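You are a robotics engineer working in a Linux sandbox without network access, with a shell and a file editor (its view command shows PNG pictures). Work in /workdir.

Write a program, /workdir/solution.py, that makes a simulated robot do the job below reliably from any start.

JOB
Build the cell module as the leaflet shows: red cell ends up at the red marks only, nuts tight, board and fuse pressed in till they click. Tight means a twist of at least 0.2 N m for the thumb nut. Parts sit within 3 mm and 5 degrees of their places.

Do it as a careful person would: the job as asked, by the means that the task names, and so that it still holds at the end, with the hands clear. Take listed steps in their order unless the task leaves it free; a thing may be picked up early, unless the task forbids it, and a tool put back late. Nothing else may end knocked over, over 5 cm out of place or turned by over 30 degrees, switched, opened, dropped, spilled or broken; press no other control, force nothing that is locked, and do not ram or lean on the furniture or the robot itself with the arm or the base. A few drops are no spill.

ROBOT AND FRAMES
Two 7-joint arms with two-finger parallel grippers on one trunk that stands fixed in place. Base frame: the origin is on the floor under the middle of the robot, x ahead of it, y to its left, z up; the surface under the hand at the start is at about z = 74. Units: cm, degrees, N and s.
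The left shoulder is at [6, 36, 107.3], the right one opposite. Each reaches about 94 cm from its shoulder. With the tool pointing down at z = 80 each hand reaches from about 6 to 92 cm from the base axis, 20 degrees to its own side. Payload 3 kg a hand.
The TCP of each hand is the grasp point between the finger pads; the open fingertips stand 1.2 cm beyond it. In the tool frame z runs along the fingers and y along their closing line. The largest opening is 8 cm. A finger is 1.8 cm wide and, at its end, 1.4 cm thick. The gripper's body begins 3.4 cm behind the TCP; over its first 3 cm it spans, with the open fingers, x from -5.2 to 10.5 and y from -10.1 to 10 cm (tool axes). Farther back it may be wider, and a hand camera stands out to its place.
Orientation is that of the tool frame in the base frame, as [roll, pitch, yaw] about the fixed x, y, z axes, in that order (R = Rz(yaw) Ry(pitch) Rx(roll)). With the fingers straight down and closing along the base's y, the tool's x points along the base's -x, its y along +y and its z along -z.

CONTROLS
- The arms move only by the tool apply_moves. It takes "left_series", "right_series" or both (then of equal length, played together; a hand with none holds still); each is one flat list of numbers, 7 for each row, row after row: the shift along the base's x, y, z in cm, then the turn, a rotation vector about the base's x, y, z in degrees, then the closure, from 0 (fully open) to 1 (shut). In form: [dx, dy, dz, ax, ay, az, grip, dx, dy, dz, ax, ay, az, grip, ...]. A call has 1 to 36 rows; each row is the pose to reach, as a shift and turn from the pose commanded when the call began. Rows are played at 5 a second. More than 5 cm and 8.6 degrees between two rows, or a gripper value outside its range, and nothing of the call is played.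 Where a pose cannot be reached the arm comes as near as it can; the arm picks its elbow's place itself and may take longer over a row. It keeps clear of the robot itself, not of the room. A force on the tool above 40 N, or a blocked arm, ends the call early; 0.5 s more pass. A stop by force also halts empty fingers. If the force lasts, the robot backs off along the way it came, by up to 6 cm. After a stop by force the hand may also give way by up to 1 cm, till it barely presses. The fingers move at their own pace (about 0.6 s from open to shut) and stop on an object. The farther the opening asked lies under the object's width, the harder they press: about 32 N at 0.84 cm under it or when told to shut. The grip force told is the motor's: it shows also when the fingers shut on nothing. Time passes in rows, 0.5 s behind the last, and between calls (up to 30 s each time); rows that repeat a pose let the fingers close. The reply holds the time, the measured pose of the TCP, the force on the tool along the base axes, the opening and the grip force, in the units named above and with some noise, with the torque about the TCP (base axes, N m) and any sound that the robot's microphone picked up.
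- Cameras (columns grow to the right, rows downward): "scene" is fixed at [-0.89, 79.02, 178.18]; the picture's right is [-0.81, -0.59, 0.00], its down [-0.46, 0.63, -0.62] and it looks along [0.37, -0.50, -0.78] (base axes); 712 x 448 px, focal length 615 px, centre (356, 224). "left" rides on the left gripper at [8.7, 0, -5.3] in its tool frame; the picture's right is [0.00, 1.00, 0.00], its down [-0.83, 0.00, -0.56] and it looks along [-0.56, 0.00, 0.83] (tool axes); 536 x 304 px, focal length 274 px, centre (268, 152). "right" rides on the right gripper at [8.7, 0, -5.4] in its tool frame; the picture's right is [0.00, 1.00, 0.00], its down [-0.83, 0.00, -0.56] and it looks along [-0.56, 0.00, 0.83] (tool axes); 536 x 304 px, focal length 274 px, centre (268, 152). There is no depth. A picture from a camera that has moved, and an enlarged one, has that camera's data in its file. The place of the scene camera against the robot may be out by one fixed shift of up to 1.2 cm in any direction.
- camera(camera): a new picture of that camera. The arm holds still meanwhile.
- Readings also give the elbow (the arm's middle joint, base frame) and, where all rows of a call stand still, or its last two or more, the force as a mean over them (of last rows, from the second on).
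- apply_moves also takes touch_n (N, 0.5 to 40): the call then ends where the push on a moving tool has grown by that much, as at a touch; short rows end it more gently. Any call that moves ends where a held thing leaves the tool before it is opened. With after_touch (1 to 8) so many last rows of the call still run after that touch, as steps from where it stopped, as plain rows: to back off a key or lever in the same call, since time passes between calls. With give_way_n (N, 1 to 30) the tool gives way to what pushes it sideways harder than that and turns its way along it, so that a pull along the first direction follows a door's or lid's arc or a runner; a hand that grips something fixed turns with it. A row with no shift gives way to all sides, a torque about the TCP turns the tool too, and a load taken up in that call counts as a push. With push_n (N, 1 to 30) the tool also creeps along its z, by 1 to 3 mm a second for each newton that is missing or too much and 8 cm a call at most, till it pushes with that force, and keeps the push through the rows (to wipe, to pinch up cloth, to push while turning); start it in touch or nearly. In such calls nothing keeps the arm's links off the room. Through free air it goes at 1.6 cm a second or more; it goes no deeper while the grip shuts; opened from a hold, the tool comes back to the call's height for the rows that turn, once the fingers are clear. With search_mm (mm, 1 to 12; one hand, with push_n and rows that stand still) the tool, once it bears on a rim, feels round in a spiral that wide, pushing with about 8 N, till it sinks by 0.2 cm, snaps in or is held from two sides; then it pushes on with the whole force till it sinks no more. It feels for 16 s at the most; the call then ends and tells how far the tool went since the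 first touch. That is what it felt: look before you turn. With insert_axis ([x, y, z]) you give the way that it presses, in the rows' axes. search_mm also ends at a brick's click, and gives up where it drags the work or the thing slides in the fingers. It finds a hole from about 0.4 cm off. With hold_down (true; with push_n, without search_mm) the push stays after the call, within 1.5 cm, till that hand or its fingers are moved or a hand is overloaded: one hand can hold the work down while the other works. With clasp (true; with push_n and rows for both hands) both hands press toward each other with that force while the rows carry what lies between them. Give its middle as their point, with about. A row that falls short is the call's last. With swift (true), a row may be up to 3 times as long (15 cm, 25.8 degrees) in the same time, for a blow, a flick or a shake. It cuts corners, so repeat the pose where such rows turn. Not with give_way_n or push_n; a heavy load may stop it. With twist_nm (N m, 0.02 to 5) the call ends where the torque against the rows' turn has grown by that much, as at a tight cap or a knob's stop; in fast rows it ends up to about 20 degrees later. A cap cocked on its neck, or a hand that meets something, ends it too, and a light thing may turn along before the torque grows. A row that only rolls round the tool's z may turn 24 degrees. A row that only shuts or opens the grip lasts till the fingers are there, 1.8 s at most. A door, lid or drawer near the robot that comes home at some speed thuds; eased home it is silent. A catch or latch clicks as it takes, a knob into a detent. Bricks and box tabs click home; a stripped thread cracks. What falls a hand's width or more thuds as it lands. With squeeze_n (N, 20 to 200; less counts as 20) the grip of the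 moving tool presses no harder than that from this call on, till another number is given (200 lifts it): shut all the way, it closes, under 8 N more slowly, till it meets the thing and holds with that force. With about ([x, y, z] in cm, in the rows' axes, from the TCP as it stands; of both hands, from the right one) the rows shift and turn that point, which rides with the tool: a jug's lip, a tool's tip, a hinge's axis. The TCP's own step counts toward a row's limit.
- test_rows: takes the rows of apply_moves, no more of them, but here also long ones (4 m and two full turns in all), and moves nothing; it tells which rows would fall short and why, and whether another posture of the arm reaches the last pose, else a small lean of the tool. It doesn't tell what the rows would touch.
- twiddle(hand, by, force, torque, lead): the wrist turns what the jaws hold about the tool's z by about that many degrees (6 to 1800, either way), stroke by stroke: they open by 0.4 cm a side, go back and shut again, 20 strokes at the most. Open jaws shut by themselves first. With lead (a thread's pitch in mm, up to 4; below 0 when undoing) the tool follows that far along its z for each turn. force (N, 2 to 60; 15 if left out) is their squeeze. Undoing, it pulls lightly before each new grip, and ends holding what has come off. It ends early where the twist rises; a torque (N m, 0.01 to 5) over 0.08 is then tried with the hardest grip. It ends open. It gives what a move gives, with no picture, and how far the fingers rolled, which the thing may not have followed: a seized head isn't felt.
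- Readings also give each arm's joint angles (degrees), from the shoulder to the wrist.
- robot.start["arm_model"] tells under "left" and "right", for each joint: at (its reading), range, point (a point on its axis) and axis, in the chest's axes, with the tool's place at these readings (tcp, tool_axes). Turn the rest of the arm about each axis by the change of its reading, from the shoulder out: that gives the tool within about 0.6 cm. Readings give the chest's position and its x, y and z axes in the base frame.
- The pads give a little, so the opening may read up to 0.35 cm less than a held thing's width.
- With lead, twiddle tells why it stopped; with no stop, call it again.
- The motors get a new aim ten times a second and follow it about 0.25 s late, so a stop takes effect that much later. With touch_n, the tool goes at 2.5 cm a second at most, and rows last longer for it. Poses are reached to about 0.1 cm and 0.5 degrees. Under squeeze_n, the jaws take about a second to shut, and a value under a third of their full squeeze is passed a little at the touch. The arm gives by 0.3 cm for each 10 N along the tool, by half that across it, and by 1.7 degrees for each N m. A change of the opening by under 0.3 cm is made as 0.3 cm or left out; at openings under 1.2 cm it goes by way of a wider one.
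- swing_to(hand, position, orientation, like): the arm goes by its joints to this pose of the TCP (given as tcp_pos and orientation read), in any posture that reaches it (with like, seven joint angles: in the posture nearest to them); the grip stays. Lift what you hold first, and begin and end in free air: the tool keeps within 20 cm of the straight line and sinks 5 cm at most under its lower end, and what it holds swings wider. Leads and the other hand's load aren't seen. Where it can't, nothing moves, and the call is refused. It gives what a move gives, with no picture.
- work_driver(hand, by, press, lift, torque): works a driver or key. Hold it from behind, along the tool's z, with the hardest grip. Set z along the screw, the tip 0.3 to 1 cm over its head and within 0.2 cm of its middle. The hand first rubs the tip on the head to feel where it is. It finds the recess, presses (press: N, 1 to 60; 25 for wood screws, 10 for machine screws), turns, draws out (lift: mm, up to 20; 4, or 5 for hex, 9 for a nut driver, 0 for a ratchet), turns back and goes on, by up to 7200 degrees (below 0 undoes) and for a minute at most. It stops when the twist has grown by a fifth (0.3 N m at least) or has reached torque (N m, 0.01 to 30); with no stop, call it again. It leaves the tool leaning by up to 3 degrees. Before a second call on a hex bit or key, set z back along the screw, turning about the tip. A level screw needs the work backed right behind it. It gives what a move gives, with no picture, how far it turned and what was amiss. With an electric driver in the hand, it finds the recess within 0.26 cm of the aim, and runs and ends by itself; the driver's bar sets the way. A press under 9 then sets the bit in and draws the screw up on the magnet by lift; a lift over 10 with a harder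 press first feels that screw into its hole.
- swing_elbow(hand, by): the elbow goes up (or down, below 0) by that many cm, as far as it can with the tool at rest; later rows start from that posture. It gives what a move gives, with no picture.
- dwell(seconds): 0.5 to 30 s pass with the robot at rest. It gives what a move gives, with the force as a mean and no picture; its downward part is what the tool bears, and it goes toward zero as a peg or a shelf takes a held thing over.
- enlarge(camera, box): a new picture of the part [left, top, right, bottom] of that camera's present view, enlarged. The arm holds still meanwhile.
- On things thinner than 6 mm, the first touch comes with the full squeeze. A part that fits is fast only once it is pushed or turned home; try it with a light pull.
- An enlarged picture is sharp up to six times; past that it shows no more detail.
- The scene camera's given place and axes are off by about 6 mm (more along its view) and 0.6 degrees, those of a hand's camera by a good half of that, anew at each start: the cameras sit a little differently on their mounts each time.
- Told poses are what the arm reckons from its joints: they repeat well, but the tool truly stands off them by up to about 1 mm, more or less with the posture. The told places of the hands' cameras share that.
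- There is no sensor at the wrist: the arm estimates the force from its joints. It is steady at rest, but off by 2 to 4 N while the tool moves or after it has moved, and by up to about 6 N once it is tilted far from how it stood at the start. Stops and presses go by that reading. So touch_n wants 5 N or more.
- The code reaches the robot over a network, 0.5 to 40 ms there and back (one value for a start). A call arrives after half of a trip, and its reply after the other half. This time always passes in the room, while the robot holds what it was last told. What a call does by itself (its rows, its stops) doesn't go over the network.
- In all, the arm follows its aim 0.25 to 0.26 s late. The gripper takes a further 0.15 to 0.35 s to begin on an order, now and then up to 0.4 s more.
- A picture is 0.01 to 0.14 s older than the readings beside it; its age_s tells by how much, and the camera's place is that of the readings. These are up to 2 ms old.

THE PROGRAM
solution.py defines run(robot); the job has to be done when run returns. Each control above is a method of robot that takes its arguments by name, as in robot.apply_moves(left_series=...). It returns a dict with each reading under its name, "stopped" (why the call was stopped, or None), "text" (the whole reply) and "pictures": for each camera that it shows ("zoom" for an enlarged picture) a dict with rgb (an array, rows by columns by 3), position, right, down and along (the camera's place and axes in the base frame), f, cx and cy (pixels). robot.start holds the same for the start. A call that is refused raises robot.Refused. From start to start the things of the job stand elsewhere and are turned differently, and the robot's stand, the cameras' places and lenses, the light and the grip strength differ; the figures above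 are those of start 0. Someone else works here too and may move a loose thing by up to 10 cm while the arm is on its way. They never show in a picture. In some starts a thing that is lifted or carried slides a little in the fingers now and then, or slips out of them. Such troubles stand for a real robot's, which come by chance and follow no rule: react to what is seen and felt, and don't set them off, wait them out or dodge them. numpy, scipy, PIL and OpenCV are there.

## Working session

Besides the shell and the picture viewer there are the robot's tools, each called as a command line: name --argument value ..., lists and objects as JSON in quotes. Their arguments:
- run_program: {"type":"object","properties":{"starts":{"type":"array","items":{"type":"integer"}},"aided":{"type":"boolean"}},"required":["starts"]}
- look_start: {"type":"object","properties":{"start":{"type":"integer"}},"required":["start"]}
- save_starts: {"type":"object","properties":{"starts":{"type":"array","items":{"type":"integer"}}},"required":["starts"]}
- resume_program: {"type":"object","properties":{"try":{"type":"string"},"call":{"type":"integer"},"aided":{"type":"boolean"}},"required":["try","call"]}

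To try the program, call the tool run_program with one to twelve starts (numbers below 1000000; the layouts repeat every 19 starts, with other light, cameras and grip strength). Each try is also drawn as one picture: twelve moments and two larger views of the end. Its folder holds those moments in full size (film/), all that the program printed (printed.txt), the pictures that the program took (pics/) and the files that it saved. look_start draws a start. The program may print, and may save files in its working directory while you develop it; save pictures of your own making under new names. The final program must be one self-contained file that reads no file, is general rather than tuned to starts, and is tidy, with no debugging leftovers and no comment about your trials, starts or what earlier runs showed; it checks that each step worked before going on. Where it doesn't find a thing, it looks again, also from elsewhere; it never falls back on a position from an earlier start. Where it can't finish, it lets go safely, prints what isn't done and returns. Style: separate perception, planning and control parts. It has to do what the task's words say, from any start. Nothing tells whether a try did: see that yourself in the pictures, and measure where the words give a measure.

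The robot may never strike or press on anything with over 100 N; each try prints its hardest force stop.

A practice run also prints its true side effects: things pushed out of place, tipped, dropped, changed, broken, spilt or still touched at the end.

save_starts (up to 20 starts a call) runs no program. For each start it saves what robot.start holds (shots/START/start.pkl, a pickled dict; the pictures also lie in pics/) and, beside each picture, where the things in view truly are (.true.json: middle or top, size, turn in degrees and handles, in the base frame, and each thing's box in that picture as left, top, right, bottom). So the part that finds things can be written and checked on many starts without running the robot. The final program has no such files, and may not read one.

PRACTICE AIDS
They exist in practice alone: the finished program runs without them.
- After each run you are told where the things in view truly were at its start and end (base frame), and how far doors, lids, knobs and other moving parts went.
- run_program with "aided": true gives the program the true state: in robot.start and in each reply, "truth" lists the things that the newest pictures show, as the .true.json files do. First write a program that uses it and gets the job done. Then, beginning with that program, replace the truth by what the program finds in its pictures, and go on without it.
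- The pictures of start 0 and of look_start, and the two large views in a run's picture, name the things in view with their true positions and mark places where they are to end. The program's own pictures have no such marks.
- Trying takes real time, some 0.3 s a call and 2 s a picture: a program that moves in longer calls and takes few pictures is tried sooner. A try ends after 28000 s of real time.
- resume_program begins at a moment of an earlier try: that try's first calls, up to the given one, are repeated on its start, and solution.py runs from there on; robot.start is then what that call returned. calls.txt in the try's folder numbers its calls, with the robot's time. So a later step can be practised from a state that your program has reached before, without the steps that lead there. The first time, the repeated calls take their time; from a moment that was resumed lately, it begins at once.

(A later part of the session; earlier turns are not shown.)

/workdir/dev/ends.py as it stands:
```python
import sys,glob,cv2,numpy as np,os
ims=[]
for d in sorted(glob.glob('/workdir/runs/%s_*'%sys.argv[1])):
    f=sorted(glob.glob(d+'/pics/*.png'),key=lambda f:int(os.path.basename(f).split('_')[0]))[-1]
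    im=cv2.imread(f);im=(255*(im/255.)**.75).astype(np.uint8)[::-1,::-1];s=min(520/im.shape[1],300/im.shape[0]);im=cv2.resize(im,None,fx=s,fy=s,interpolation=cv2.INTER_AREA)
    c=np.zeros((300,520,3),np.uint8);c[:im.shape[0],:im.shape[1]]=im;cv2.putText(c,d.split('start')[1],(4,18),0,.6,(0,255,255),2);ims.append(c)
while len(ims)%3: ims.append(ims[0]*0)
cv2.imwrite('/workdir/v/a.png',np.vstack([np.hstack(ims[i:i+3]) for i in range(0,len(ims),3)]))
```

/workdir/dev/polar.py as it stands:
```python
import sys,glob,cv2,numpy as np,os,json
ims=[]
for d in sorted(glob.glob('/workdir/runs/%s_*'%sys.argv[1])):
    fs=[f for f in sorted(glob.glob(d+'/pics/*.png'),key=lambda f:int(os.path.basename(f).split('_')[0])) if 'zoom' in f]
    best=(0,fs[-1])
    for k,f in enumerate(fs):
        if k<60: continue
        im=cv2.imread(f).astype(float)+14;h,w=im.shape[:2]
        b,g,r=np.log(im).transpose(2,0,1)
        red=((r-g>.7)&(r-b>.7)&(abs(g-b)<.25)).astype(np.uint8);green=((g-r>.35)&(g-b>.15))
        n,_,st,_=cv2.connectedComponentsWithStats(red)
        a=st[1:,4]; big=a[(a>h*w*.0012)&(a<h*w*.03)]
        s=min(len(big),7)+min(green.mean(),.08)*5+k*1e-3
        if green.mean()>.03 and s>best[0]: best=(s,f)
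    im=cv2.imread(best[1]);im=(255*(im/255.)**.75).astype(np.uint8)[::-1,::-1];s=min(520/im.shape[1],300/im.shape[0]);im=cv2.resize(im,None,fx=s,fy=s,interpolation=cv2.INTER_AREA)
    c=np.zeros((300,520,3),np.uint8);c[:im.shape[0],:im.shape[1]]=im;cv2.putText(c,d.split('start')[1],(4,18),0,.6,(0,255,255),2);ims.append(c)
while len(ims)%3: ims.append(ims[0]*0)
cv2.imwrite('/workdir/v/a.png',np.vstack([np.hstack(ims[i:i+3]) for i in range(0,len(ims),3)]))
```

View /workdir/v/a.png

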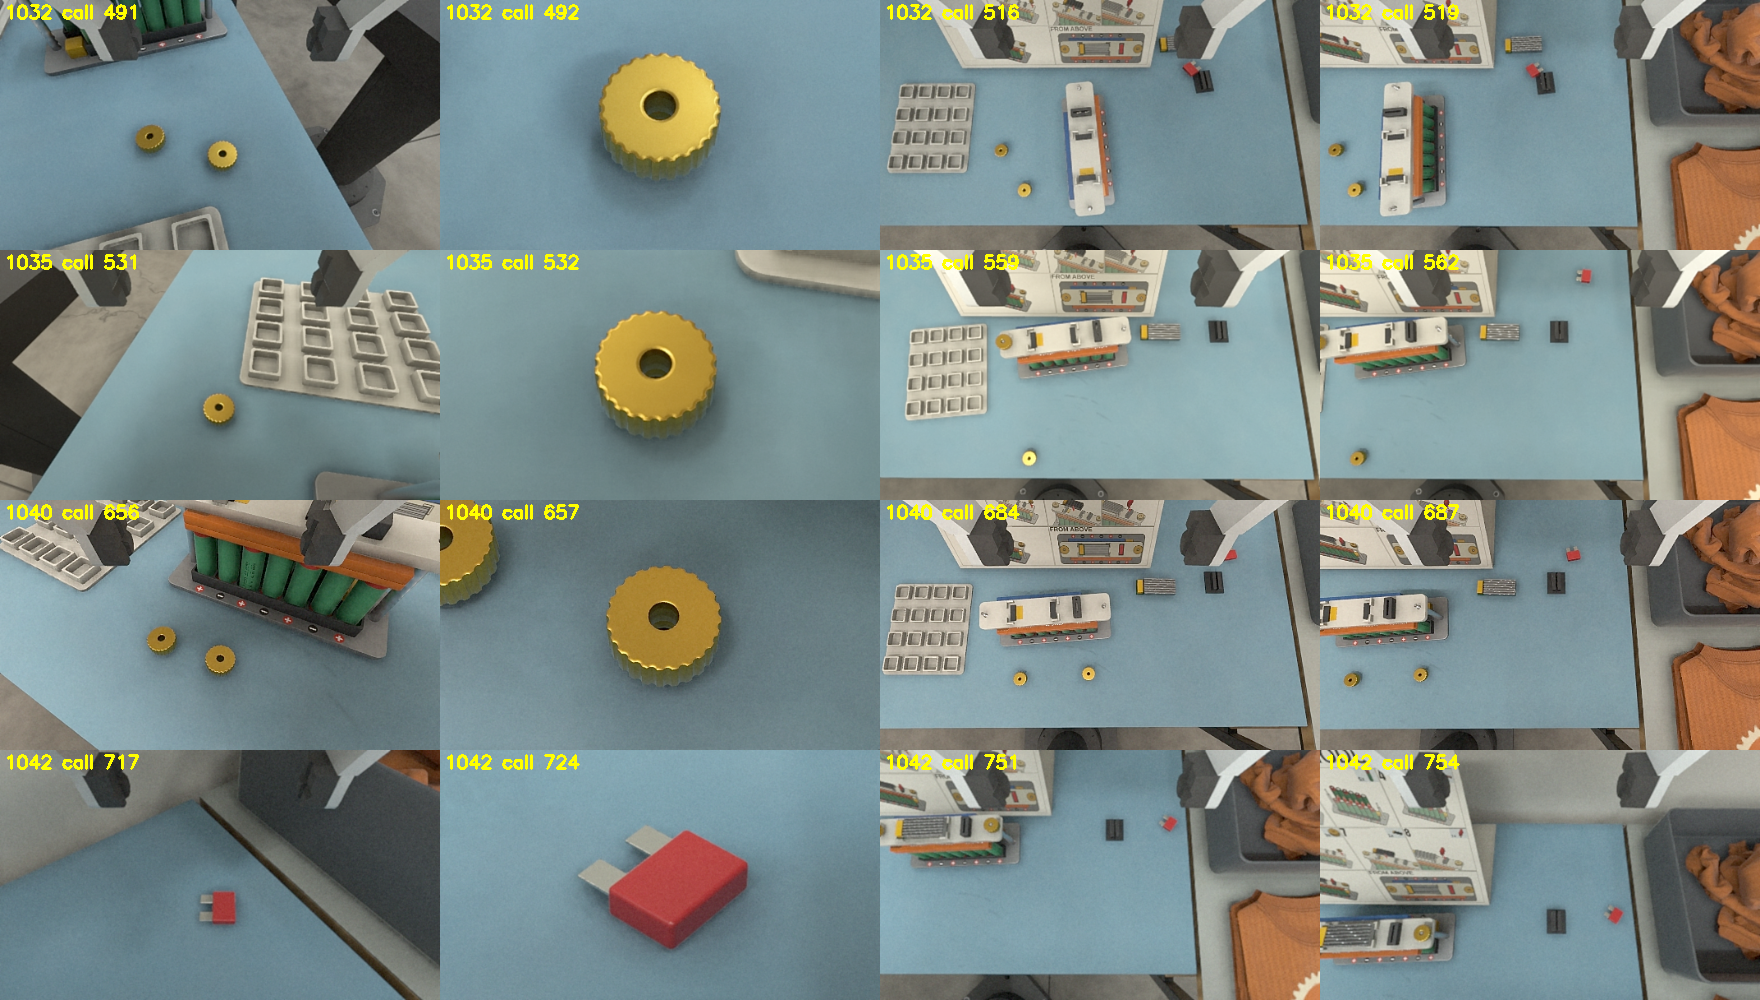

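run_program --starts '[1049,1050,1051,1052,1053,1054,1055,1056,1057,1058,1059,1060]'

```text
start 1049: the program ran to its end; ended at 1523 s after 846 calls; force stops 0; side effects: none; picture: runs/093_start1049/film.png
truly, at the start (base frame, cm): battery base middle [65.0, -2.4, 79.4], turned -86.0 degrees; battery cell middle [58.2, 27.6, 77.9], turned 97.0 degrees; battery cell middle [48.8, 22.3, 77.9], turned 144.0 degrees; battery cell middle [63.7, 24.2, 77.9], turned -169.0 degrees; battery cell middle [53.2, 26.9, 77.9], turned -122.0 degrees; battery cell middle [47.8, 30.3, 77.9], turned -75.0 degrees; battery cell middle [59.2, 19.6, 77.9], turned -28.0 degrees; battery cell middle [51.4, 9.9, 77.5], turned 143.0 degrees; battery cell middle [77.1, 31.4, 77.5], turned -56.0 degrees; battery cell middle [49.3, 18.4, 77.9], turned 113.0 degrees; battery cell middle [64.2, 20.3, 77.9], turned 160.0 degrees; battery cell middle [53.7, 23.0, 77.9], turned -153.0 degrees; battery cell middle [48.3, 26.3, 77.9], turned -106.0 degrees; battery cell middle [57.7, 31.5, 77.9], turned -59.0 degrees; long contact strip middle [43.9, -15.6, 74.7], turned -92.0 degrees; short contact strip middle [54.0, -27.7, 74.7], turned 109.0 degrees
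truly, at the end (base frame, cm): battery base middle [65.1, -2.5, 79.4], turned -86.0 degrees; battery cell middle [63.4, -5.2, 78.2], turned 71.0 degrees; battery cell middle [62.9, 2.3, 78.2], turned 133.0 degrees; battery cell middle [63.7, -10.1, 78.2], turned 151.0 degrees; battery cell middle [66.6, 5.0, 78.2], turned -82.0 degrees; battery cell middle [63.2, -2.7, 78.2], turned 103.0 degrees; battery cell middle [62.7, 4.8, 78.2], turned 150.0 degrees; battery cell middle [63.6, -7.6, 78.2], turned -178.0 degrees; battery cell middle [63.0, -0.2, 78.2], turned -131.0 degrees; long contact strip middle [63.2, -2.7, 81.9], turned -86.0 degrees; short contact strip middle [67.0, -1.2, 81.8], turned 94.0 degrees; clamp bar middle [65.2, -2.5, 83.6], turned -86.0 degrees; thumb nut middle [65.9, -12.7, 84.1], turned -63.0 degrees; thumb nut middle [64.4, 7.7, 84.2], turned -80.0 degrees; protection board middle [65.1, -0.5, 84.4], turned -86.0 degrees; fuse middle [65.7, -8.1, 85.0], turned -86.0 degrees
Looking again for the room round the long strip.
The module is built.

start 1050: the program ran to its end; ended at 1653 s after 932 calls; force stops 0; side effects: none; picture: runs/093_start1050/film.png
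truly, at the start (base frame, cm): battery base middle [64.6, 0.6, 79.4], turned -94.0 degrees; battery cell middle [61.8, 28.4, 77.9], turned 94.0 degrees; battery cell middle [52.1, 23.6, 77.9], turned 141.0 degrees; battery cell middle [67.0, 24.8, 77.9], turned -172.0 degrees; battery cell middle [56.8, 28.0, 77.9], turned -125.0 degrees; battery cell middle [51.8, 38.4, 77.5], turned 172.0 degrees; battery cell middle [62.4, 20.4, 77.9], turned -31.0 degrees; battery cell middle [57.4, 20.0, 77.9], turned 16.0 degrees; battery cell middle [60.0, 41.5, 77.5], turned -128.0 degrees; battery cell middle [52.4, 19.7, 77.9], turned 110.0 degrees; battery cell middle [67.3, 20.8, 77.9], turned 157.0 degrees; battery cell middle [57.1, 24.0, 77.9], turned -156.0 degrees; battery cell middle [47.4, 38.9, 77.5], turned -84.0 degrees; battery cell middle [61.5, 32.4, 77.9], turned -62.0 degrees; long contact strip middle [45.9, -27.3, 74.7], turned 89.0 degrees; short contact strip middle [52.5, -31.5, 74.7], turned -99.0 degrees
truly, at the end (base frame, cm): battery base middle [64.7, 0.7, 79.4], turned -94.0 degrees; battery cell middle [63.4, 8.2, 78.2], turned 75.0 degrees; battery cell middle [62.2, -6.6, 78.2], turned 155.0 degrees; battery cell middle [63.2, 5.8, 78.2], turned -144.0 degrees; battery cell middle [63.0, 3.3, 78.2], turned 139.0 degrees; battery cell middle [62.4, -4.1, 78.2], turned -49.0 degrees; battery cell middle [67.2, 7.9, 78.2], turned 9.0 degrees; battery cell middle [62.6, -1.7, 78.2], turned 140.0 degrees; battery cell middle [62.8, 0.8, 78.2], turned -174.0 degrees; long contact strip middle [62.8, 0.8, 81.8], turned -94.0 degrees; short contact strip middle [66.8, 1.8, 81.8], turned -94.0 degrees; clamp bar middle [64.7, 0.6, 83.6],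 turned -94.0 degrees; thumb nut middle [63.9, -9.5, 84.1], turned -100.0 degrees; thumb nut middle [65.4, 10.8, 84.1], turned -64.0 degrees; protection board middle [64.9, 2.6, 84.4], turned -94.0 degrees; fuse middle [64.4, -5.0, 85.1], turned -94.0 degrees
Looking again for the nut, which slipped out of the fingers.
Looking again for a thing that was moved.
Looking again for the fuse, which slipped out of the fingers.
The module is built.

start 1051: the program ran to its end; ended at 1904 s after 1019 calls; force stops 0; side effects: none; picture: runs/093_start1051/film.png
truly, at the start (base frame, cm): battery base middle [55.1, -6.0, 79.4], turned 6.0 degrees; battery cell middle [62.5, 29.0, 77.9], turned 90.0 degrees; battery cell middle [52.5, 25.0, 77.9], turned 137.0 degrees; battery cell middle [67.5, 25.0, 77.9], turned -176.0 degrees; battery cell middle [57.5, 29.0, 77.9], turned -129.0 degrees; battery cell middle [54.8, 39.6, 77.5], turned 161.0 degrees; battery cell middle [62.5, 21.0, 77.9], turned -35.0 degrees; battery cell middle [57.5, 21.0, 77.9], turned 12.0 degrees; battery cell middle [73.9, 35.5, 77.5], turned -115.0 degrees; battery cell middle [52.5, 21.0, 77.9], turned 106.0 degrees; battery cell middle [64.7, 7.3, 77.5], turned -76.0 degrees; battery cell middle [57.5, 25.0, 77.9], turned -160.0 degrees; battery cell middle [44.6, 23.1, 77.5], turned 164.0 degrees; battery cell middle [62.5, 33.0, 77.9], turned -66.0 degrees; long contact strip middle [49.7, -23.1, 74.7], turned -106.0 degrees; short contact strip middle [62.0, -42.0, 74.7], turned -3.0 degrees
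truly, at the end (base frame, cm): battery base middle [55.0, -6.0, 79.4], turned 6.0 degrees; battery cell middle [52.3, -4.4, 78.2], turned 36.0 degrees; battery cell middle [57.3, -3.8, 78.2], turned 175.0 degrees; battery cell middle [49.9, -4.6, 78.2], turned -169.0 degrees; battery cell middle [62.6, -7.2, 78.2], turned -71.0 degrees; battery cell middle [59.7, -3.6, 78.2], turned 160.0 degrees; battery cell middle [47.4, -4.8, 78.2], turned -138.0 degrees; battery cell middle [54.8, -4.1, 78.2], turned -121.0 degrees; long contact strip middle [55.2, -7.9, 81.9], turned 6.0 degrees; short contact strip middle [53.6, -4.2, 81.8], turned 6.0 degrees; clamp bar middle [55.1, -5.9, 83.6], turned 6.0 degrees; thumb nut middle [65.2, -5.0, 84.1], turned -70.0 degrees; thumb nut middle [44.9, -7.0, 84.2], turned 71.0 degrees; protection board middle [53.1, -6.1, 84.4], turned 6.0 degrees; fuse middle [60.6, -5.3, 85.0], turned 6.0 degrees; orange shop t-shirt middle [76.3, -74.9, 78.6], its own corners (two of the hem, then the upper outer ends) [[87.8, -75.5, 74.7], [74.6, -77.3, 74.6], [86.3, -64.8, 75.1], [83.4, -81.8, 74.6]], the middle of its top edge [63.0, -72.2, 74.8], 13% lying open
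Looking again for the cell, which slipped out of the fingers.
Looking again for the clamp bar, which slipped out of the fingers.
Looking again for the nut, which slipped out of the fingers.
Looking again for a thing that was moved.
The module is built.

start 1052: the program ran to its end; ended at 1732 s after 949 calls; force stops 0; side effects: none; picture: runs/093_start1052/film.png
truly, at the start (base frame, cm): battery base middle [62.2, -0.9, 79.4], turned -109.0 degrees; battery cell middle [62.2, 30.6, 77.9], turned 95.0 degrees; battery cell middle [52.6, 25.7, 77.9], turned 142.0 degrees; battery cell middle [67.5, 27.0, 77.9], turned -171.0 degrees; battery cell middle [57.2, 30.2, 77.9], turned -124.0 degrees; battery cell middle [45.4, 23.2, 77.5], turned -165.0 degrees; battery cell middle [62.9, 22.6, 77.9], turned -30.0 degrees; battery cell middle [58.9, 16.1, 77.5], turned -46.0 degrees; battery cell middle [66.8, 35.0, 77.9], turned 64.0 degrees; battery cell middle [52.9, 21.8, 77.9], turned 111.0 degrees; battery cell middle [66.8, 15.3, 77.5], turned 127.0 degrees; battery cell middle [57.5, 26.2, 77.9], turned -155.0 degrees; battery cell middle [45.2, 28.3, 77.5], turned 112.0 degrees; battery cell middle [61.8, 34.6, 77.9], turned -61.0 degrees; long contact strip middle [45.7, -31.1, 74.7], turned -88.0 degrees; short contact strip middle [52.3, -27.9, 74.7], turned 88.0 degrees
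truly, at the end (base frame, cm): battery base middle [62.4, -0.8, 79.4], turned -109.0 degrees; battery cell middle [63.0, 6.8, 78.2], turned 77.0 degrees; battery cell middle [64.2, -1.4, 78.2], turned 123.0 degrees; battery cell middle [58.1, -7.2, 78.2], turned 155.0 degrees; battery cell middle [62.6, -6.1, 78.2], turned -158.0 degrees; battery cell middle [59.7, -2.5, 78.2], turned 176.0 degrees; battery cell middle [60.5, -0.2, 78.2], turned -50.0 degrees; battery cell middle [66.7, 5.6, 78.2], turned 105.0 degrees; battery cell middle [65.0, 1.0, 78.2], turned 55.0 degrees; battery cell middle [58.9, -4.8, 78.2], turned 92.0 degrees; battery cell middle [62.2, 4.5, 78.2], turned -174.0 degrees; battery cell middle [61.3, 2.2, 78.2], turned 93.0 degrees; battery cell middle [65.8, 3.3, 78.2], turned -83.0 degrees; long contact strip middle [60.5, -0.2, 81.8], turned -109.0 degrees; short contact strip middle [64.6, -0.3, 81.8], turned 71.0 degrees; clamp bar middle [62.5, -0.8, 83.6], turned -109.0 degrees
Looking again for the cell, which slipped out of the fingers.
Looking again for the cell, which slipped out of the fingers.
Looking again for the cell, which slipped out of the fingers.
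The module is built.

start 1053: the program ran to its end; ended at 1560 s after 879 calls; force stops 0; side effects: none; picture: runs/093_start1053/film.png
truly, at the start (base frame, cm): battery base middle [59.1, -10.1, 79.4], turned 76.0 degrees; battery cell middle [54.9, 20.9, 77.9], turned 83.0 degrees; battery cell middle [44.4, 18.2, 77.9], turned 130.0 degrees; battery cell middle [71.2, 16.3, 77.5], turned 174.0 degrees; battery cell middle [49.9, 21.5, 77.9], turned -136.0 degrees; battery cell middle [45.4, 26.1, 77.9], turned -89.0 degrees; battery cell middle [53.9, 13.0, 77.9], turned -42.0 degrees; battery cell middle [48.7, -0.2, 77.5], turned -171.0 degrees; battery cell middle [75.9, 16.8, 77.5], turned 142.0 degrees; battery cell middle [43.9, 14.2, 77.9], turned 99.0 degrees; battery cell middle [57.4, 6.0, 77.5], turned 142.0 degrees; battery cell middle [49.4, 17.6, 77.9], turned -167.0 degrees; battery cell middle [44.9, 22.1, 77.9], turned -120.0 degrees; battery cell middle [55.4, 24.9, 77.9], turned -73.0 degrees; long contact strip middle [42.0, -19.9, 74.7], turned 76.0 degrees; short contact strip middle [45.0, -35.0, 74.7], turned 6.0 degrees
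truly, at the end (base frame, cm): battery base middle [59.1, -10.0, 79.4], turned 76.0 degrees; battery cell middle [58.3, -4.7, 78.2], turned 116.0 degrees; battery cell middle [55.9, -14.4, 78.2], turned -164.0 degrees; battery cell middle [56.6, -11.9, 78.2], turned -131.0 degrees; battery cell middle [59.1, -17.7, 78.2], turned 159.0 degrees; battery cell middle [57.8, -7.1, 78.2], turned 123.0 degrees; battery cell middle [55.4, -16.7, 78.2], turned -149.0 degrees; battery cell middle [57.1, -9.5, 78.2], turned -102.0 degrees; long contact strip middle [60.9, -10.5, 81.8], turned 76.0 degrees; short contact strip middle [56.8, -10.7, 81.8], turned 76.0 degrees; clamp bar middle [59.0, -10.0, 83.6], turned 76.0 degrees; thumb nut middle [56.6, -19.9, 84.1], turned 133.0 degrees; thumb nut middle [61.5, -0.1, 84.1], turned 28.0 degrees; protection board middle [58.5, -11.9, 84.4], turned 76.0 degrees; fuse middle [60.4, -4.6, 85.0], turned -104.0 degrees; fuse block middle [65.0, -43.9, 74.8], turned -90.0 degrees
Looking again for the cell, which slipped out of the fingers.
The module is built.

start 1054: the program ran to its end; ended at 1602 s after 891 calls; force stops 0; side effects: none; picture: runs/093_start1054/film.png
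truly, at the start (base frame, cm): battery base middle [60.4, -12.4, 79.4], turned -82.0 degrees; battery cell middle [53.6, 27.3, 77.5], turned 33.0 degrees; battery cell middle [49.0, 10.9, 77.9], turned 142.0 degrees; battery cell middle [63.9, 12.3, 77.9], turned -171.0 degrees; battery cell middle [53.6, 15.3, 77.9], turned -124.0 degrees; battery cell middle [46.1, 31.9, 77.5], turned 157.0 degrees; battery cell middle [59.3, 7.8, 77.9], turned -30.0 degrees; battery cell middle [54.3, 7.4, 77.9], turned 17.0 degrees; battery cell middle [59.6, 31.1, 77.5], turned 133.0 degrees; battery cell middle [49.3, 6.9, 77.9], turned 111.0 degrees; battery cell middle [64.3, 8.3, 77.9], turned 158.0 degrees; battery cell middle [54.0, 11.3, 77.9], turned -155.0 degrees; battery cell middle [48.6, 14.9, 77.9], turned -108.0 degrees; battery cell middle [58.2, 19.8, 77.9], turned -61.0 degrees; long contact strip middle [42.2, -22.9, 74.7], turned 98.0 degrees; short contact strip middle [46.6, -40.9, 74.7], turned 131.0 degrees
truly, at the end (base frame, cm): battery base middle [60.4, -12.4, 79.4], turned -82.0 degrees; battery cell middle [58.2, -10.2, 78.2], turned -5.0 degrees; battery cell middle [58.5, -12.7, 78.2], turned 136.0 degrees; battery cell middle [58.8, -15.1, 78.2], turned 167.0 degrees; battery cell middle [57.9, -7.7, 78.2], turned -146.0 degrees; battery cell middle [59.6, -20.0, 78.2], turned -5.0 degrees; battery cell middle [61.3, -4.8, 78.2], turned -79.0 degrees; battery cell middle [59.2, -17.5, 78.2], turned 89.0 degrees; battery cell middle [57.4, -5.2, 78.2], turned -115.0 degrees; long contact strip middle [58.5, -12.6, 81.8], turned -82.0 degrees; short contact strip middle [62.2, -10.9, 81.8], turned 98.0 degrees; clamp bar middle [60.5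, -12.4, 83.6], turned -82.0 degrees; thumb nut middle [61.8, -22.5, 84.1], turned -102.0 degrees; thumb nut middle [59.0, -2.3, 84.1], turned -163.0 degrees; protection board middle [60.2, -10.4, 84.4], turned -82.0 degrees; fuse middle [61.3, -17.9, 85.1], turned -82.0 degrees
Looking again for the cell, which slipped out of the fingers.
The module is built.

start 1055: the program ran to its end; ended at 1589 s after 867 calls; force stops 0; side effects: none; picture: runs/093_start1055/film.png
truly, at the start (base frame, cm): battery base middle [56.4, 0.8, 79.4], turned -89.0 degrees; battery cell middle [52.5, 29.0, 77.9], turned 90.0 degrees; battery cell middle [42.5, 25.0, 77.9], turned 137.0 degrees; battery cell middle [65.7, 29.7, 77.5], turned -83.0 degrees; battery cell middle [47.5, 29.0, 77.9], turned -129.0 degrees; battery cell middle [42.5, 33.0, 77.9], turned -82.0 degrees; battery cell middle [52.5, 21.0, 77.9], turned -35.0 degrees; battery cell middle [43.0, 5.5, 77.5], turned -69.0 degrees; battery cell middle [59.0, 38.4, 77.5], turned -173.0 degrees; battery cell middle [42.5, 21.0, 77.9], turned 106.0 degrees; battery cell middle [58.2, 15.3, 77.5], turned 56.0 degrees; battery cell middle [47.5, 25.0, 77.9], turned -160.0 degrees; battery cell middle [42.5, 29.0, 77.9], turned -113.0 degrees; battery cell middle [52.5, 33.0, 77.9], turned -66.0 degrees; short contact strip middle [44.5, -10.9, 74.7], turned -90.0 degrees; clamp bar middle [51.7, -27.4, 75.0], turned -98.0 degrees
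truly, at the end (base frame, cm): battery base middle [56.3, 0.7, 79.4], turned -90.0 degrees; battery cell middle [54.4, -6.8, 78.2], turned 61.0 degrees; battery cell middle [58.3, -4.3, 78.2], turned 122.0 degrees; battery cell middle [54.4, 3.2, 78.2], turned -119.0 degrees; battery cell middle [58.2, 5.7, 78.2], turned -116.0 degrees; battery cell middle [58.2, 3.2, 78.2], turned -112.0 degrees; battery cell middle [54.3, 5.6, 78.2], turned -49.0 degrees; battery cell middle [54.4, -1.8, 78.2], turned -68.0 degrees; battery cell middle [54.4, 0.6, 78.2], turned 92.0 degrees; battery cell middle [58.2, 8.2, 78.2], turned 41.0 degrees; battery cell middle [54.5, -4.4, 78.2], turned 170.0 degrees; battery cell middle [54.3, 8.0, 78.2], turned -127.0 degrees; battery cell middle [58.2, 0.6, 78.2], turned -96.0 degrees; long contact strip middle [54.4, 0.6, 81.9], turned -90.0 degrees; short contact strip middle [58.2, 1.9, 81.8], turned -90.0 degrees; clamp bar middle [56.4, 0.7, 83.6], turned -90.0 degrees
Looking again for the cell, which slipped out of the fingers.
The module is built.

start 1056: the program ran to its end; ended at 1663 s after 885 calls; force stops 0; side effects: none; picture: runs/093_start1056/film.png
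truly, at the start (base frame, cm): battery base middle [59.1, -5.3, 79.4], turned -92.0 degrees; battery cell middle [65.4, 29.6, 77.5], turned 48.0 degrees; battery cell middle [47.5, 15.0, 77.9], turned 137.0 degrees; battery cell middle [69.6, 17.1, 75.0], turned 90.0 degrees; battery cell middle [52.5, 19.0, 77.9], turned -129.0 degrees; battery cell middle [54.9, 32.5, 77.5], turned -102.0 degrees; battery cell middle [57.5, 11.0, 77.9], turned -35.0 degrees; battery cell middle [52.5, 11.0, 77.9], turned 12.0 degrees; battery cell middle [73.0, 21.4, 77.5], turned -46.0 degrees; battery cell middle [47.5, 11.0, 77.9], turned 106.0 degrees; battery cell middle [62.5, 11.0, 77.9], turned 153.0 degrees; battery cell middle [52.5, 15.0, 77.9], turned -160.0 degrees; battery cell middle [38.8, 18.3, 77.5], turned 73.0 degrees; battery cell middle [57.5, 23.0, 77.9], turned -66.0 degrees; long contact strip middle [45.4, -22.9, 74.7], turned 52.0 degrees; short contact strip middle [46.4, -42.1, 74.7], turned 91.0 degrees
truly, at the end (base frame, cm): battery base middle [59.2, -5.5, 79.4], turned -91.0 degrees; battery cell middle [57.3, -3.0, 78.2], turned 17.0 degrees; battery cell middle [57.3, -5.5, 78.2], turned 122.0 degrees; battery cell middle [61.3, 1.9, 78.2], turned -155.0 degrees; battery cell middle [57.4, -0.5, 78.2], turned -145.0 degrees; battery cell middle [57.5, 1.9, 78.2], turned 11.0 degrees; battery cell middle [57.3, -8.0, 78.2], turned 137.0 degrees; battery cell middle [57.2, -10.4, 78.2], turned -175.0 degrees; battery cell middle [57.1, -12.9, 78.2], turned 56.0 degrees; long contact strip middle [57.3, -5.5, 81.9], turned -91.0 degrees; short contact strip middle [61.2, -4.3, 81.8], turned 89.0 degrees; clamp bar middle [59.3, -5.5,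 83.6], turned -91.0 degrees; thumb nut middle [59.0, -15.7, 84.1], turned -107.0 degrees; thumb nut middle [59.4, 4.7, 84.2], turned -131.0 degrees; protection board middle [59.4, -3.5, 84.4], turned -91.0 degrees; fuse middle [59.1, -11.1, 85.1], turned 89.0 degrees
Looking again for the cell, which slipped out of the fingers.
Looking again for the room round the nut.
The module is built.

start 1057: the program ran to its end; ended at 1527 s after 840 calls; force stops 0; side effects: none; picture: runs/093_start1057/film.png
truly, at the start (base frame, cm): battery base middle [64.8, -13.6, 79.4], turned -95.0 degrees; battery cell middle [63.3, 14.4, 77.9], turned 87.0 degrees; battery cell middle [53.1, 10.8, 77.9], turned 134.0 degrees; battery cell middle [68.1, 10.1, 77.9], turned -179.0 degrees; battery cell middle [58.3, 14.6, 77.9], turned -132.0 degrees; battery cell middle [52.7, 26.7, 77.5], turned -144.0 degrees; battery cell middle [62.9, 6.4, 77.9], turned -38.0 degrees; battery cell middle [57.9, 6.6, 77.9], turned 9.0 degrees; battery cell middle [73.1, 26.4, 77.5], turned -113.0 degrees; battery cell middle [53.0, 6.8, 77.9], turned 103.0 degrees; battery cell middle [69.8, 0.0, 75.5], turned -150.0 degrees; battery cell middle [58.1, 10.6, 77.9], turned -163.0 degrees; battery cell middle [48.3, 19.5, 77.5], turned -33.0 degrees; battery cell middle [63.5, 18.4, 77.9], turned -69.0 degrees; long contact strip middle [45.2, -42.6, 74.7], turned -81.0 degrees; short contact strip middle [46.3, -24.8, 74.7], turned 134.0 degrees
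truly, at the end (base frame, cm): battery base middle [64.8, -13.6, 79.4], turned -95.0 degrees; battery cell middle [63.5, -6.0, 78.2], turned 68.0 degrees; battery cell middle [62.7, -16.0, 78.2], turned 162.0 degrees; battery cell middle [62.4, -18.3, 78.2], turned -58.0 degrees; battery cell middle [62.3, -20.8, 78.2], turned -11.0 degrees; battery cell middle [63.3, -8.5, 78.2], turned 99.0 degrees; battery cell middle [62.8, -13.4, 78.2], turned 178.0 degrees; battery cell middle [63.1, -10.9, 78.2], turned -53.0 degrees; battery cell middle [67.2, -8.8, 78.2], turned -89.0 degrees; long contact strip middle [62.9, -13.4, 81.9], turned -95.0 degrees; short contact strip middle [66.9, -12.5, 81.8], turned 85.0 degrees; clamp bar middle [64.9, -13.6, 83.6], turned -95.0 degrees; thumb nut middle [63.9, -23.8, 84.1], turned -175.0 degrees; thumb nut middle [65.7, -3.5, 84.2], turned 80.0 degrees; protection board middle [65.1, -11.6, 84.4], turned -95.0 degrees; fuse middle [64.5, -19.2, 85.0], turned -95.0 degrees
The module is built.

start 1058: the program ran to its end; ended at 1566 s after 850 calls; force stops 0; side effects: none; picture: runs/093_start1058/film.png
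truly, at the start (base frame, cm): battery base middle [53.3, -3.6, 79.4], turned 2.0 degrees; battery cell middle [49.2, 42.7, 77.5], turned -23.0 degrees; battery cell middle [46.1, 21.9, 77.9], turned 137.0 degrees; battery cell middle [61.1, 21.9, 77.9], turned -176.0 degrees; battery cell middle [51.1, 25.9, 77.9], turned -129.0 degrees; battery cell middle [40.8, 39.8, 77.5], turned 31.0 degrees; battery cell middle [56.1, 17.9, 77.9], turned -35.0 degrees; battery cell middle [51.1, 17.9, 77.9], turned 12.0 degrees; battery cell middle [60.9, 42.0, 77.5], turned -121.0 degrees; battery cell middle [46.1, 17.9, 77.9], turned 106.0 degrees; battery cell middle [67.2, 28.7, 77.5], turned -24.0 degrees; battery cell middle [51.1, 21.9, 77.9], turned -160.0 degrees; battery cell middle [46.1, 25.9, 77.9], turned -113.0 degrees; battery cell middle [56.1, 29.9, 77.9], turned -66.0 degrees; long contact strip middle [40.9, -29.5, 74.7], turned 79.0 degrees; short contact strip middle [48.2, -24.2, 74.7], turned -89.0 degrees
truly, at the end (base frame, cm): battery base middle [53.4, -3.6, 79.4], turned 2.0 degrees; battery cell middle [46.0, -5.9, 78.2], turned -95.0 degrees; battery cell middle [48.5, -5.8, 78.2], turned 95.0 degrees; battery cell middle [60.9, -5.2, 78.2], turned 171.0 degrees; battery cell middle [58.3, -1.5, 78.2], turned -142.0 degrees; battery cell middle [45.9, -2.0, 78.2], turned -26.0 degrees; battery cell middle [58.4, -5.3, 78.2], turned -48.0 degrees; battery cell middle [50.8, -1.7, 78.2], turned 0.0 degrees; battery cell middle [55.8, -1.6, 78.2], turned -148.0 degrees; battery cell middle [53.3, -1.6, 78.2], turned 109.0 degrees; battery cell middle [51.0, -5.6, 78.2], turned -155.0 degrees; battery cell middle [48.4, -1.9, 78.2], turned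 -94.0 degrees; long contact strip middle [53.5, -5.6, 81.9], turned 3.0 degrees; short contact strip middle [52.1, -1.7, 81.8], turned 2.0 degrees; clamp bar middle [53.4, -3.5, 83.6], turned 2.0 degrees; thumb nut middle [63.6, -3.1, 84.1], turned 159.0 degrees
Looking again for the clamp bar.
The module is built.

start 1059: the program ran to its end; ended at 1481 s after 813 calls; force stops 0; side effects: none; picture: runs/093_start1059/film.png
truly, at the start (base frame, cm): battery base middle [46.4, -4.3, 79.4], turned -86.0 degrees; battery cell middle [49.9, 34.9, 77.5], turned 118.0 degrees; battery cell middle [37.5, 20.0, 77.9], turned 137.0 degrees; battery cell middle [52.5, 20.0, 77.9], turned -176.0 degrees; battery cell middle [42.5, 24.0, 77.9], turned -129.0 degrees; battery cell middle [47.5, 16.0, 77.9], turned -35.0 degrees; battery cell middle [34.3, 9.2, 77.5], turned 30.0 degrees; battery cell middle [61.9, 30.5, 77.5], turned -41.0 degrees; battery cell middle [37.5, 16.0, 77.9], turned 106.0 degrees; battery cell middle [60.9, 25.3, 77.5], turned -74.0 degrees; battery cell middle [42.5, 20.0, 77.9], turned -160.0 degrees; battery cell middle [37.5, 24.0, 77.9], turned -113.0 degrees; battery cell middle [47.5, 28.0, 77.9], turned -66.0 degrees; long contact strip middle [32.4, -33.7, 74.7], turned -94.0 degrees; short contact strip middle [41.3, -30.1, 74.7], turned -93.0 degrees; clamp bar middle [47.7, -33.1, 75.0], turned -89.0 degrees
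truly, at the end (base frame, cm): battery base middle [46.3, -4.4, 79.4], turned -86.0 degrees; battery cell middle [48.4, -6.7, 78.2], turned 76.0 degrees; battery cell middle [47.9, 0.7, 78.2], turned 126.0 degrees; battery cell middle [44.9, -11.9, 78.2], turned 158.0 degrees; battery cell middle [44.0, 0.4, 78.2], turned -155.0 degrees; battery cell middle [47.7, 3.2, 78.2], turned 106.0 degrees; battery cell middle [44.3, -4.5, 78.2], turned -61.0 degrees; battery cell middle [43.9, 2.9, 78.2], turned 35.0 degrees; battery cell middle [44.2, -2.0, 78.2], turned -82.0 degrees; battery cell middle [48.3, -4.3, 78.2], turned 94.0 degrees; battery cell middle [44.5, -6.9, 78.2], turned -115.0 degrees; battery cell middle [44.7, -9.4, 78.2], turned 173.0 degrees; battery cell middle [48.0, -1.8, 78.2], turned -140.0 degrees; battery cell middle [48.5, -9.2, 78.2], turned -107.0 degrees; long contact strip middle [44.4, -4.5, 81.9], turned -86.0 degrees; short contact strip middle [48.2, -3.0, 81.8], turned -86.0 degrees
The module is built.

start 1060: the program ran to its end; ended at 1597 s after 846 calls; force stops 0; side effects: none; picture: runs/093_start1060/film.png
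truly, at the start (base frame, cm): battery base middle [52.0, -7.0, 79.4], turned -93.0 degrees; battery cell middle [49.2, 35.6, 77.5], turned -126.0 degrees; battery cell middle [43.8, 18.2, 77.9], turned 137.0 degrees; battery cell middle [58.8, 18.1, 77.9], turned -176.0 degrees; battery cell middle [48.8, 22.1, 77.9], turned -129.0 degrees; battery cell middle [42.7, 36.7, 77.5], turned 174.0 degrees; battery cell middle [53.7, 14.1, 77.9], turned -35.0 degrees; battery cell middle [48.4, 7.6, 75.4], turned 1.0 degrees; battery cell middle [68.5, 25.6, 77.5], turned 126.0 degrees; battery cell middle [43.7, 14.2, 77.9], turned 106.0 degrees; battery cell middle [65.4, 20.3, 77.5], turned 166.0 degrees; battery cell middle [48.8, 18.1, 77.9], turned -160.0 degrees; battery cell middle [34.5, 15.9, 77.5], turned 146.0 degrees; battery cell middle [53.8, 26.1, 77.9], turned -66.0 degrees; long contact strip middle [37.1, -27.3, 74.7], turned 80.0 degrees; short contact strip middle [45.2, -35.3, 74.7], turned -82.0 degrees
truly, at the end (base frame, cm): battery base middle [52.1, -6.9, 79.4], turned -93.0 degrees; battery cell middle [50.3, -4.3, 78.2], turned -174.0 degrees; battery cell middle [50.1, -6.8, 78.2], turned 119.0 degrees; battery cell middle [49.7, -14.2, 78.2], turned 150.0 degrees; battery cell middle [54.4, 0.4, 78.2], turned 44.0 degrees; battery cell middle [50.0, -9.2, 78.2], turned 94.0 degrees; battery cell middle [49.9, -11.7, 78.2], turned 88.0 degrees; battery cell middle [50.5, 0.6, 78.2], turned 148.0 degrees; battery cell middle [50.4, -1.8, 78.2], turned -178.0 degrees; long contact strip middle [50.1, -6.7, 81.8], turned -93.0 degrees; short contact strip middle [54.1, -5.7, 81.8], turned -93.0 degrees; clamp bar middle [52.1, -6.8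, 83.6], turned -93.0 degrees; thumb nut middle [52.6, 3.3, 84.1], turned -163.0 degrees; thumb nut middle [51.5, -17.0, 84.1], turned -4.0 degrees; protection board middle [52.2, -4.8, 84.4], turned -93.0 degrees; fuse middle [51.9, -12.4, 85.0], turned -93.0 degrees
The module is built.
```

```bash
cd /workdir; python3 dev/ends.py 093; cp v/a.png v/ends093.png; python3 dev/polar.py 093; cp v/a.png v/polar093.png; cmp solution.py solution_092.py && echo same; cat runs/092_*/printed.txt runs/093_*/printed.txt | sort | uniq -c | sort -rn; grep -l slipped runs/09[23]_*/printed.txt | wc -l; grep -n "#" solution.py | grep -v "# ====" | cut -c1-170
```

```text
same
     24 The module is built.
     14 Looking again for the cell, which slipped out of the fingers.
      6 Looking again for a thing that was moved.
      3 Looking again for the nut.
      3 Looking again for the nut, which slipped out of the fingers.
      2 Looking again for the fuse, which slipped out of the fingers.
      1 Looking again for the short strip, which slipped out of the fingers.
      1 Looking again for the room round the nut.
      1 Looking again for the room round the long strip.
      1 Looking again for the long strip, which slipped out of the fingers.
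      1 Looking again for the fuse.
      1 Looking again for the clamp bar.
      1 Looking again for the clamp bar, which slipped out of the fingers.
11
20:# Geometry
101:# Part models
104:# Colour in even light, and how far its log brightness and its hue may stray.
119:VAGUE = np.isin(list(PAINTS), ["wall", "steel", "rim", "unknown"])  # only strong hues show an edge beside these
408:# Perception: pictures and model fitting
565:        step[fins | (blue & table), 0] = 0.0  # bare metal may be of any brightness, and the table darker than blue in a shadow
571:        self.before_room = (np.maximum(*np.split(depth, 2)) > 4 * own_depth + 30)[usable]  # which is of any colour
674:# Perception: finding the things on the table
677:GRID = 3.0  # map cells in a cm
995:        self.shunned = []  # spots of the table on which a thing could not be put down
996:        self.cramped = []  # places of things beside which the fingers met something
997:        self.dragged = []  # places from which things were to be dragged away
1072:        if self.mounted and not module:  # something may cover it
1079:        if self.base and module.pose[:3, 0] @ self.base.pose[:3, 0] < 0:  # the close looks tell its ends apart better
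1175:# Planning
1179:TIP = 1.2  # how far the fingertips stand beyond the TCP
1180:RELEASE = 0.45  # how much wider than a thing the fingers open to let it go
1181:HANDING_ROOM = 1.6  # how much wider they open when it goes from hand to hand
1182:TRAVEL_Z = TABLE_Z + 12.0  # the hands and their loads travel above this
1183:RESTING = np.array([-17.0, 6.0, 0.0, 106.0, 0.0, 68.0, -17.0])  # joint angles with the hand high and to the side
1184:UPRIGHT = np.array([-17.0, 0.0, 0.0, 112.0, 0.0, 68.0, -17.0])  # the same with the first and third axes in line
1185:CAMERA = shift(8.665, 0.0, -5.365) @ turn(y=-34.2) @ turn(z=90)  # a hand camera in its tool frame
1272:        nearest, farthest = length(np.maximum(line, [-np.inf, -np.inf, 0.0])), length(line)  # on the way down to it
1295:Load = namedtuple("Load", "shape hold")  # hold is its pose in the tool frame
1394:    plain_end = 1.0 if kind is BOARD else 0.0  # the camera measures the board best by its connector
1410:# The ways to pinch each kind: the axis along which the fingers close (None: across a round part),
1411:# the width there, the middle of the points that can be taken, and how far they reach from it.
1595:    MOST_ACROSS = 26.0  # a later move is not counted on if its hand would come that near the other arm
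1891:# Control
1894:TOUCH = 6.0  # the push at which a careful move stops
2125:# The job
2129:NUDGES = (0.0, -4.0, 2.0)  # how far ahead the views of the table are shifted when it is searched again
2130:RUN_DOWN = 1980  # the turn that takes a nut most of the way down its stud
2132:TIGHT = 0.2  # N m
2154:    # Looking
2301:    # Moving things
2507:    # Making things fast
2559:    # The whole
2618:            except Exception as error:  # the other steps have to be tried all the same
2628:    except Exception as error:  # whatever it is, the hands have to be emptied and taken clear
```

View /workdir/v/ends093.png

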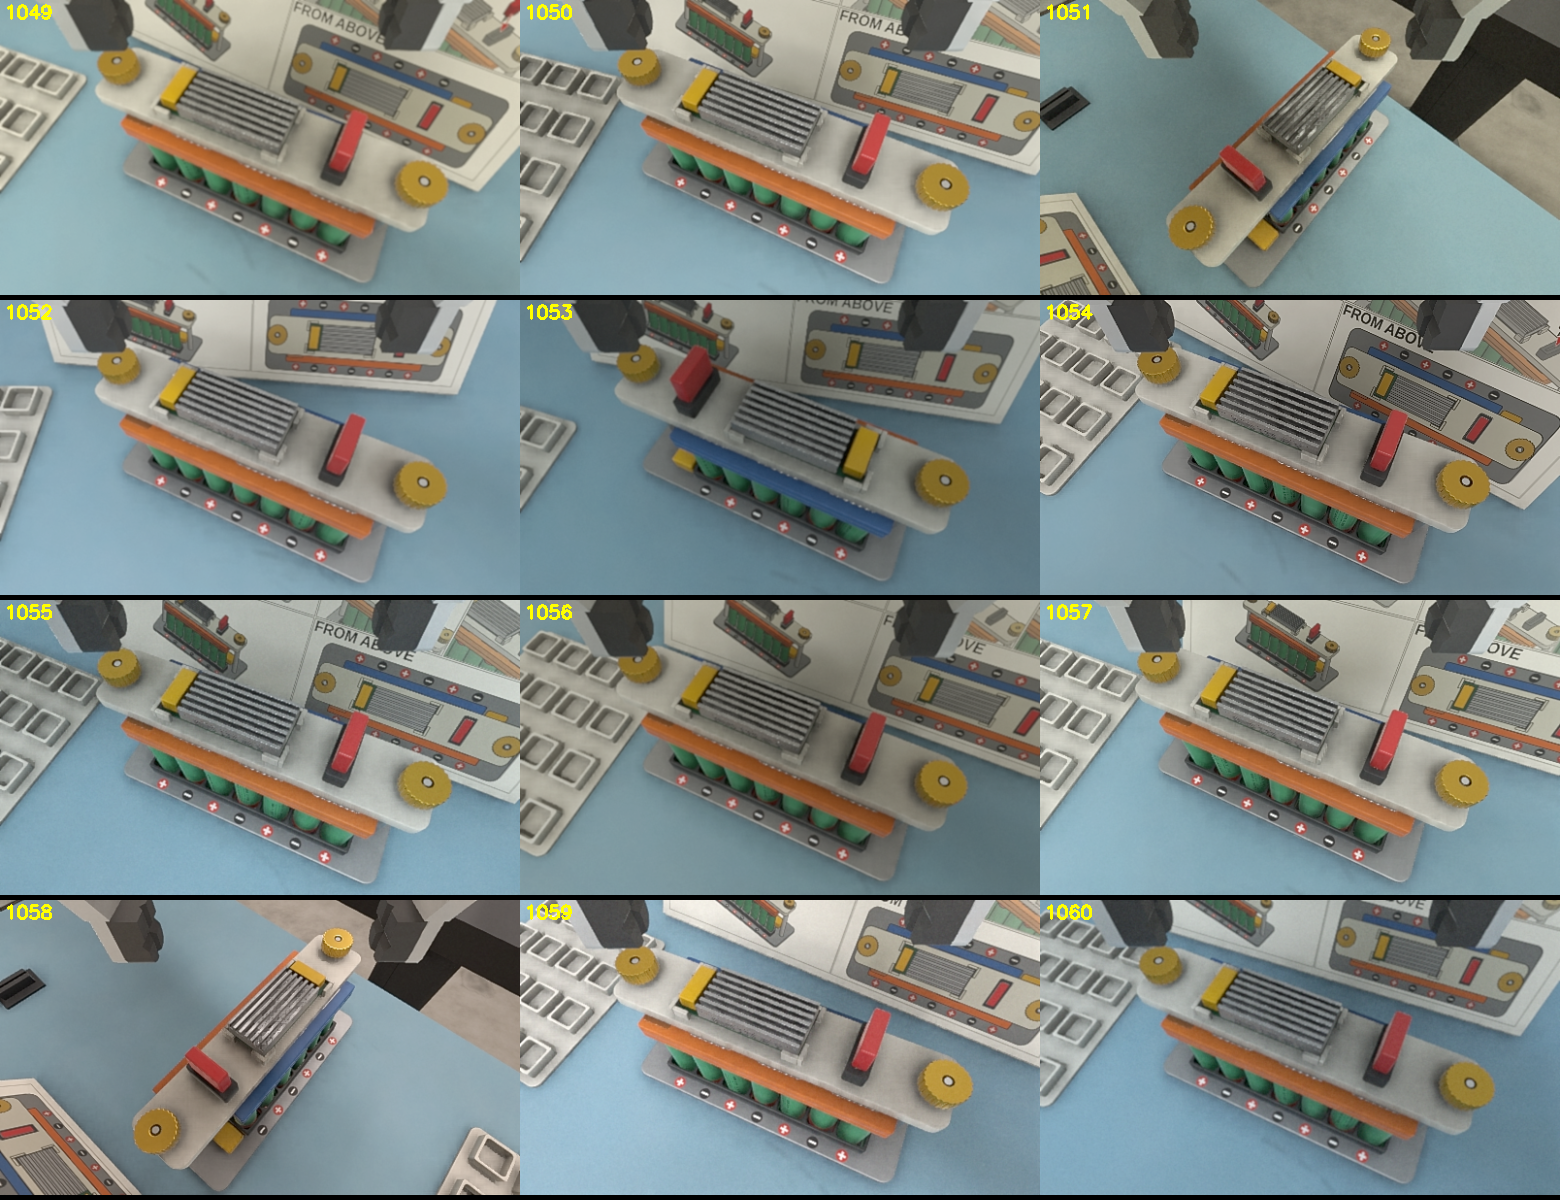

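View /workdir/v/polar093.png

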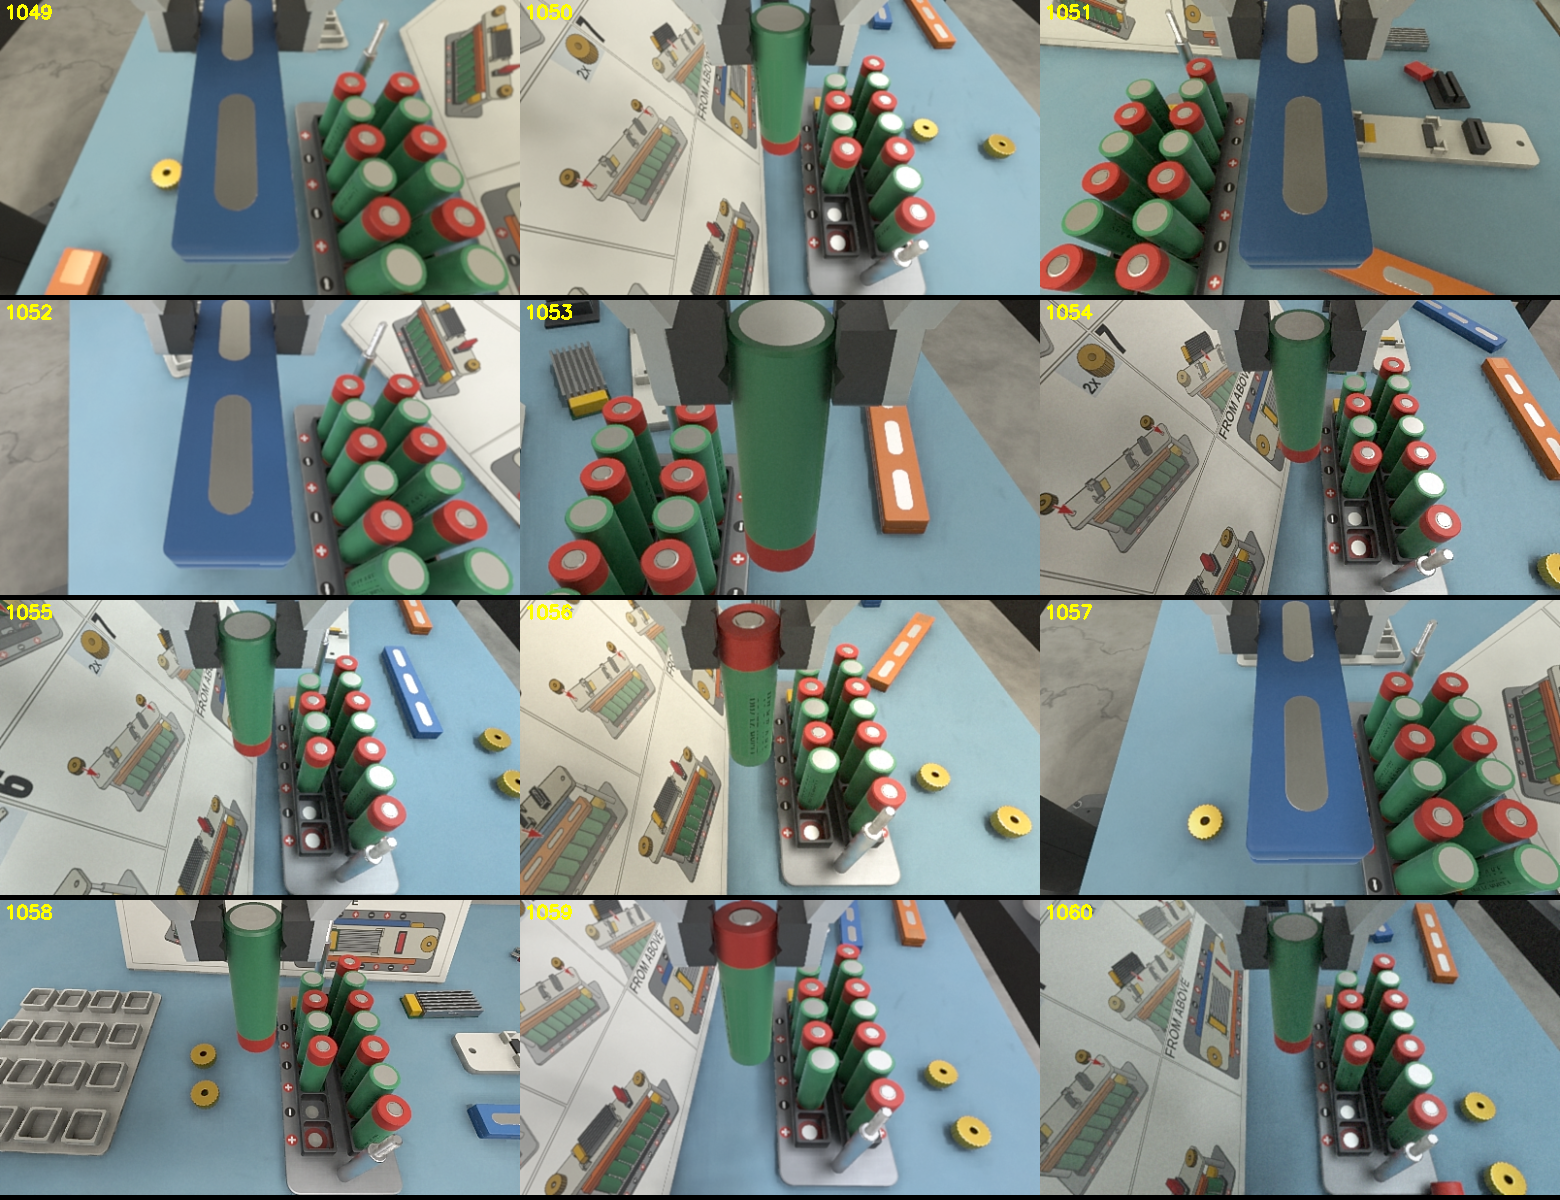

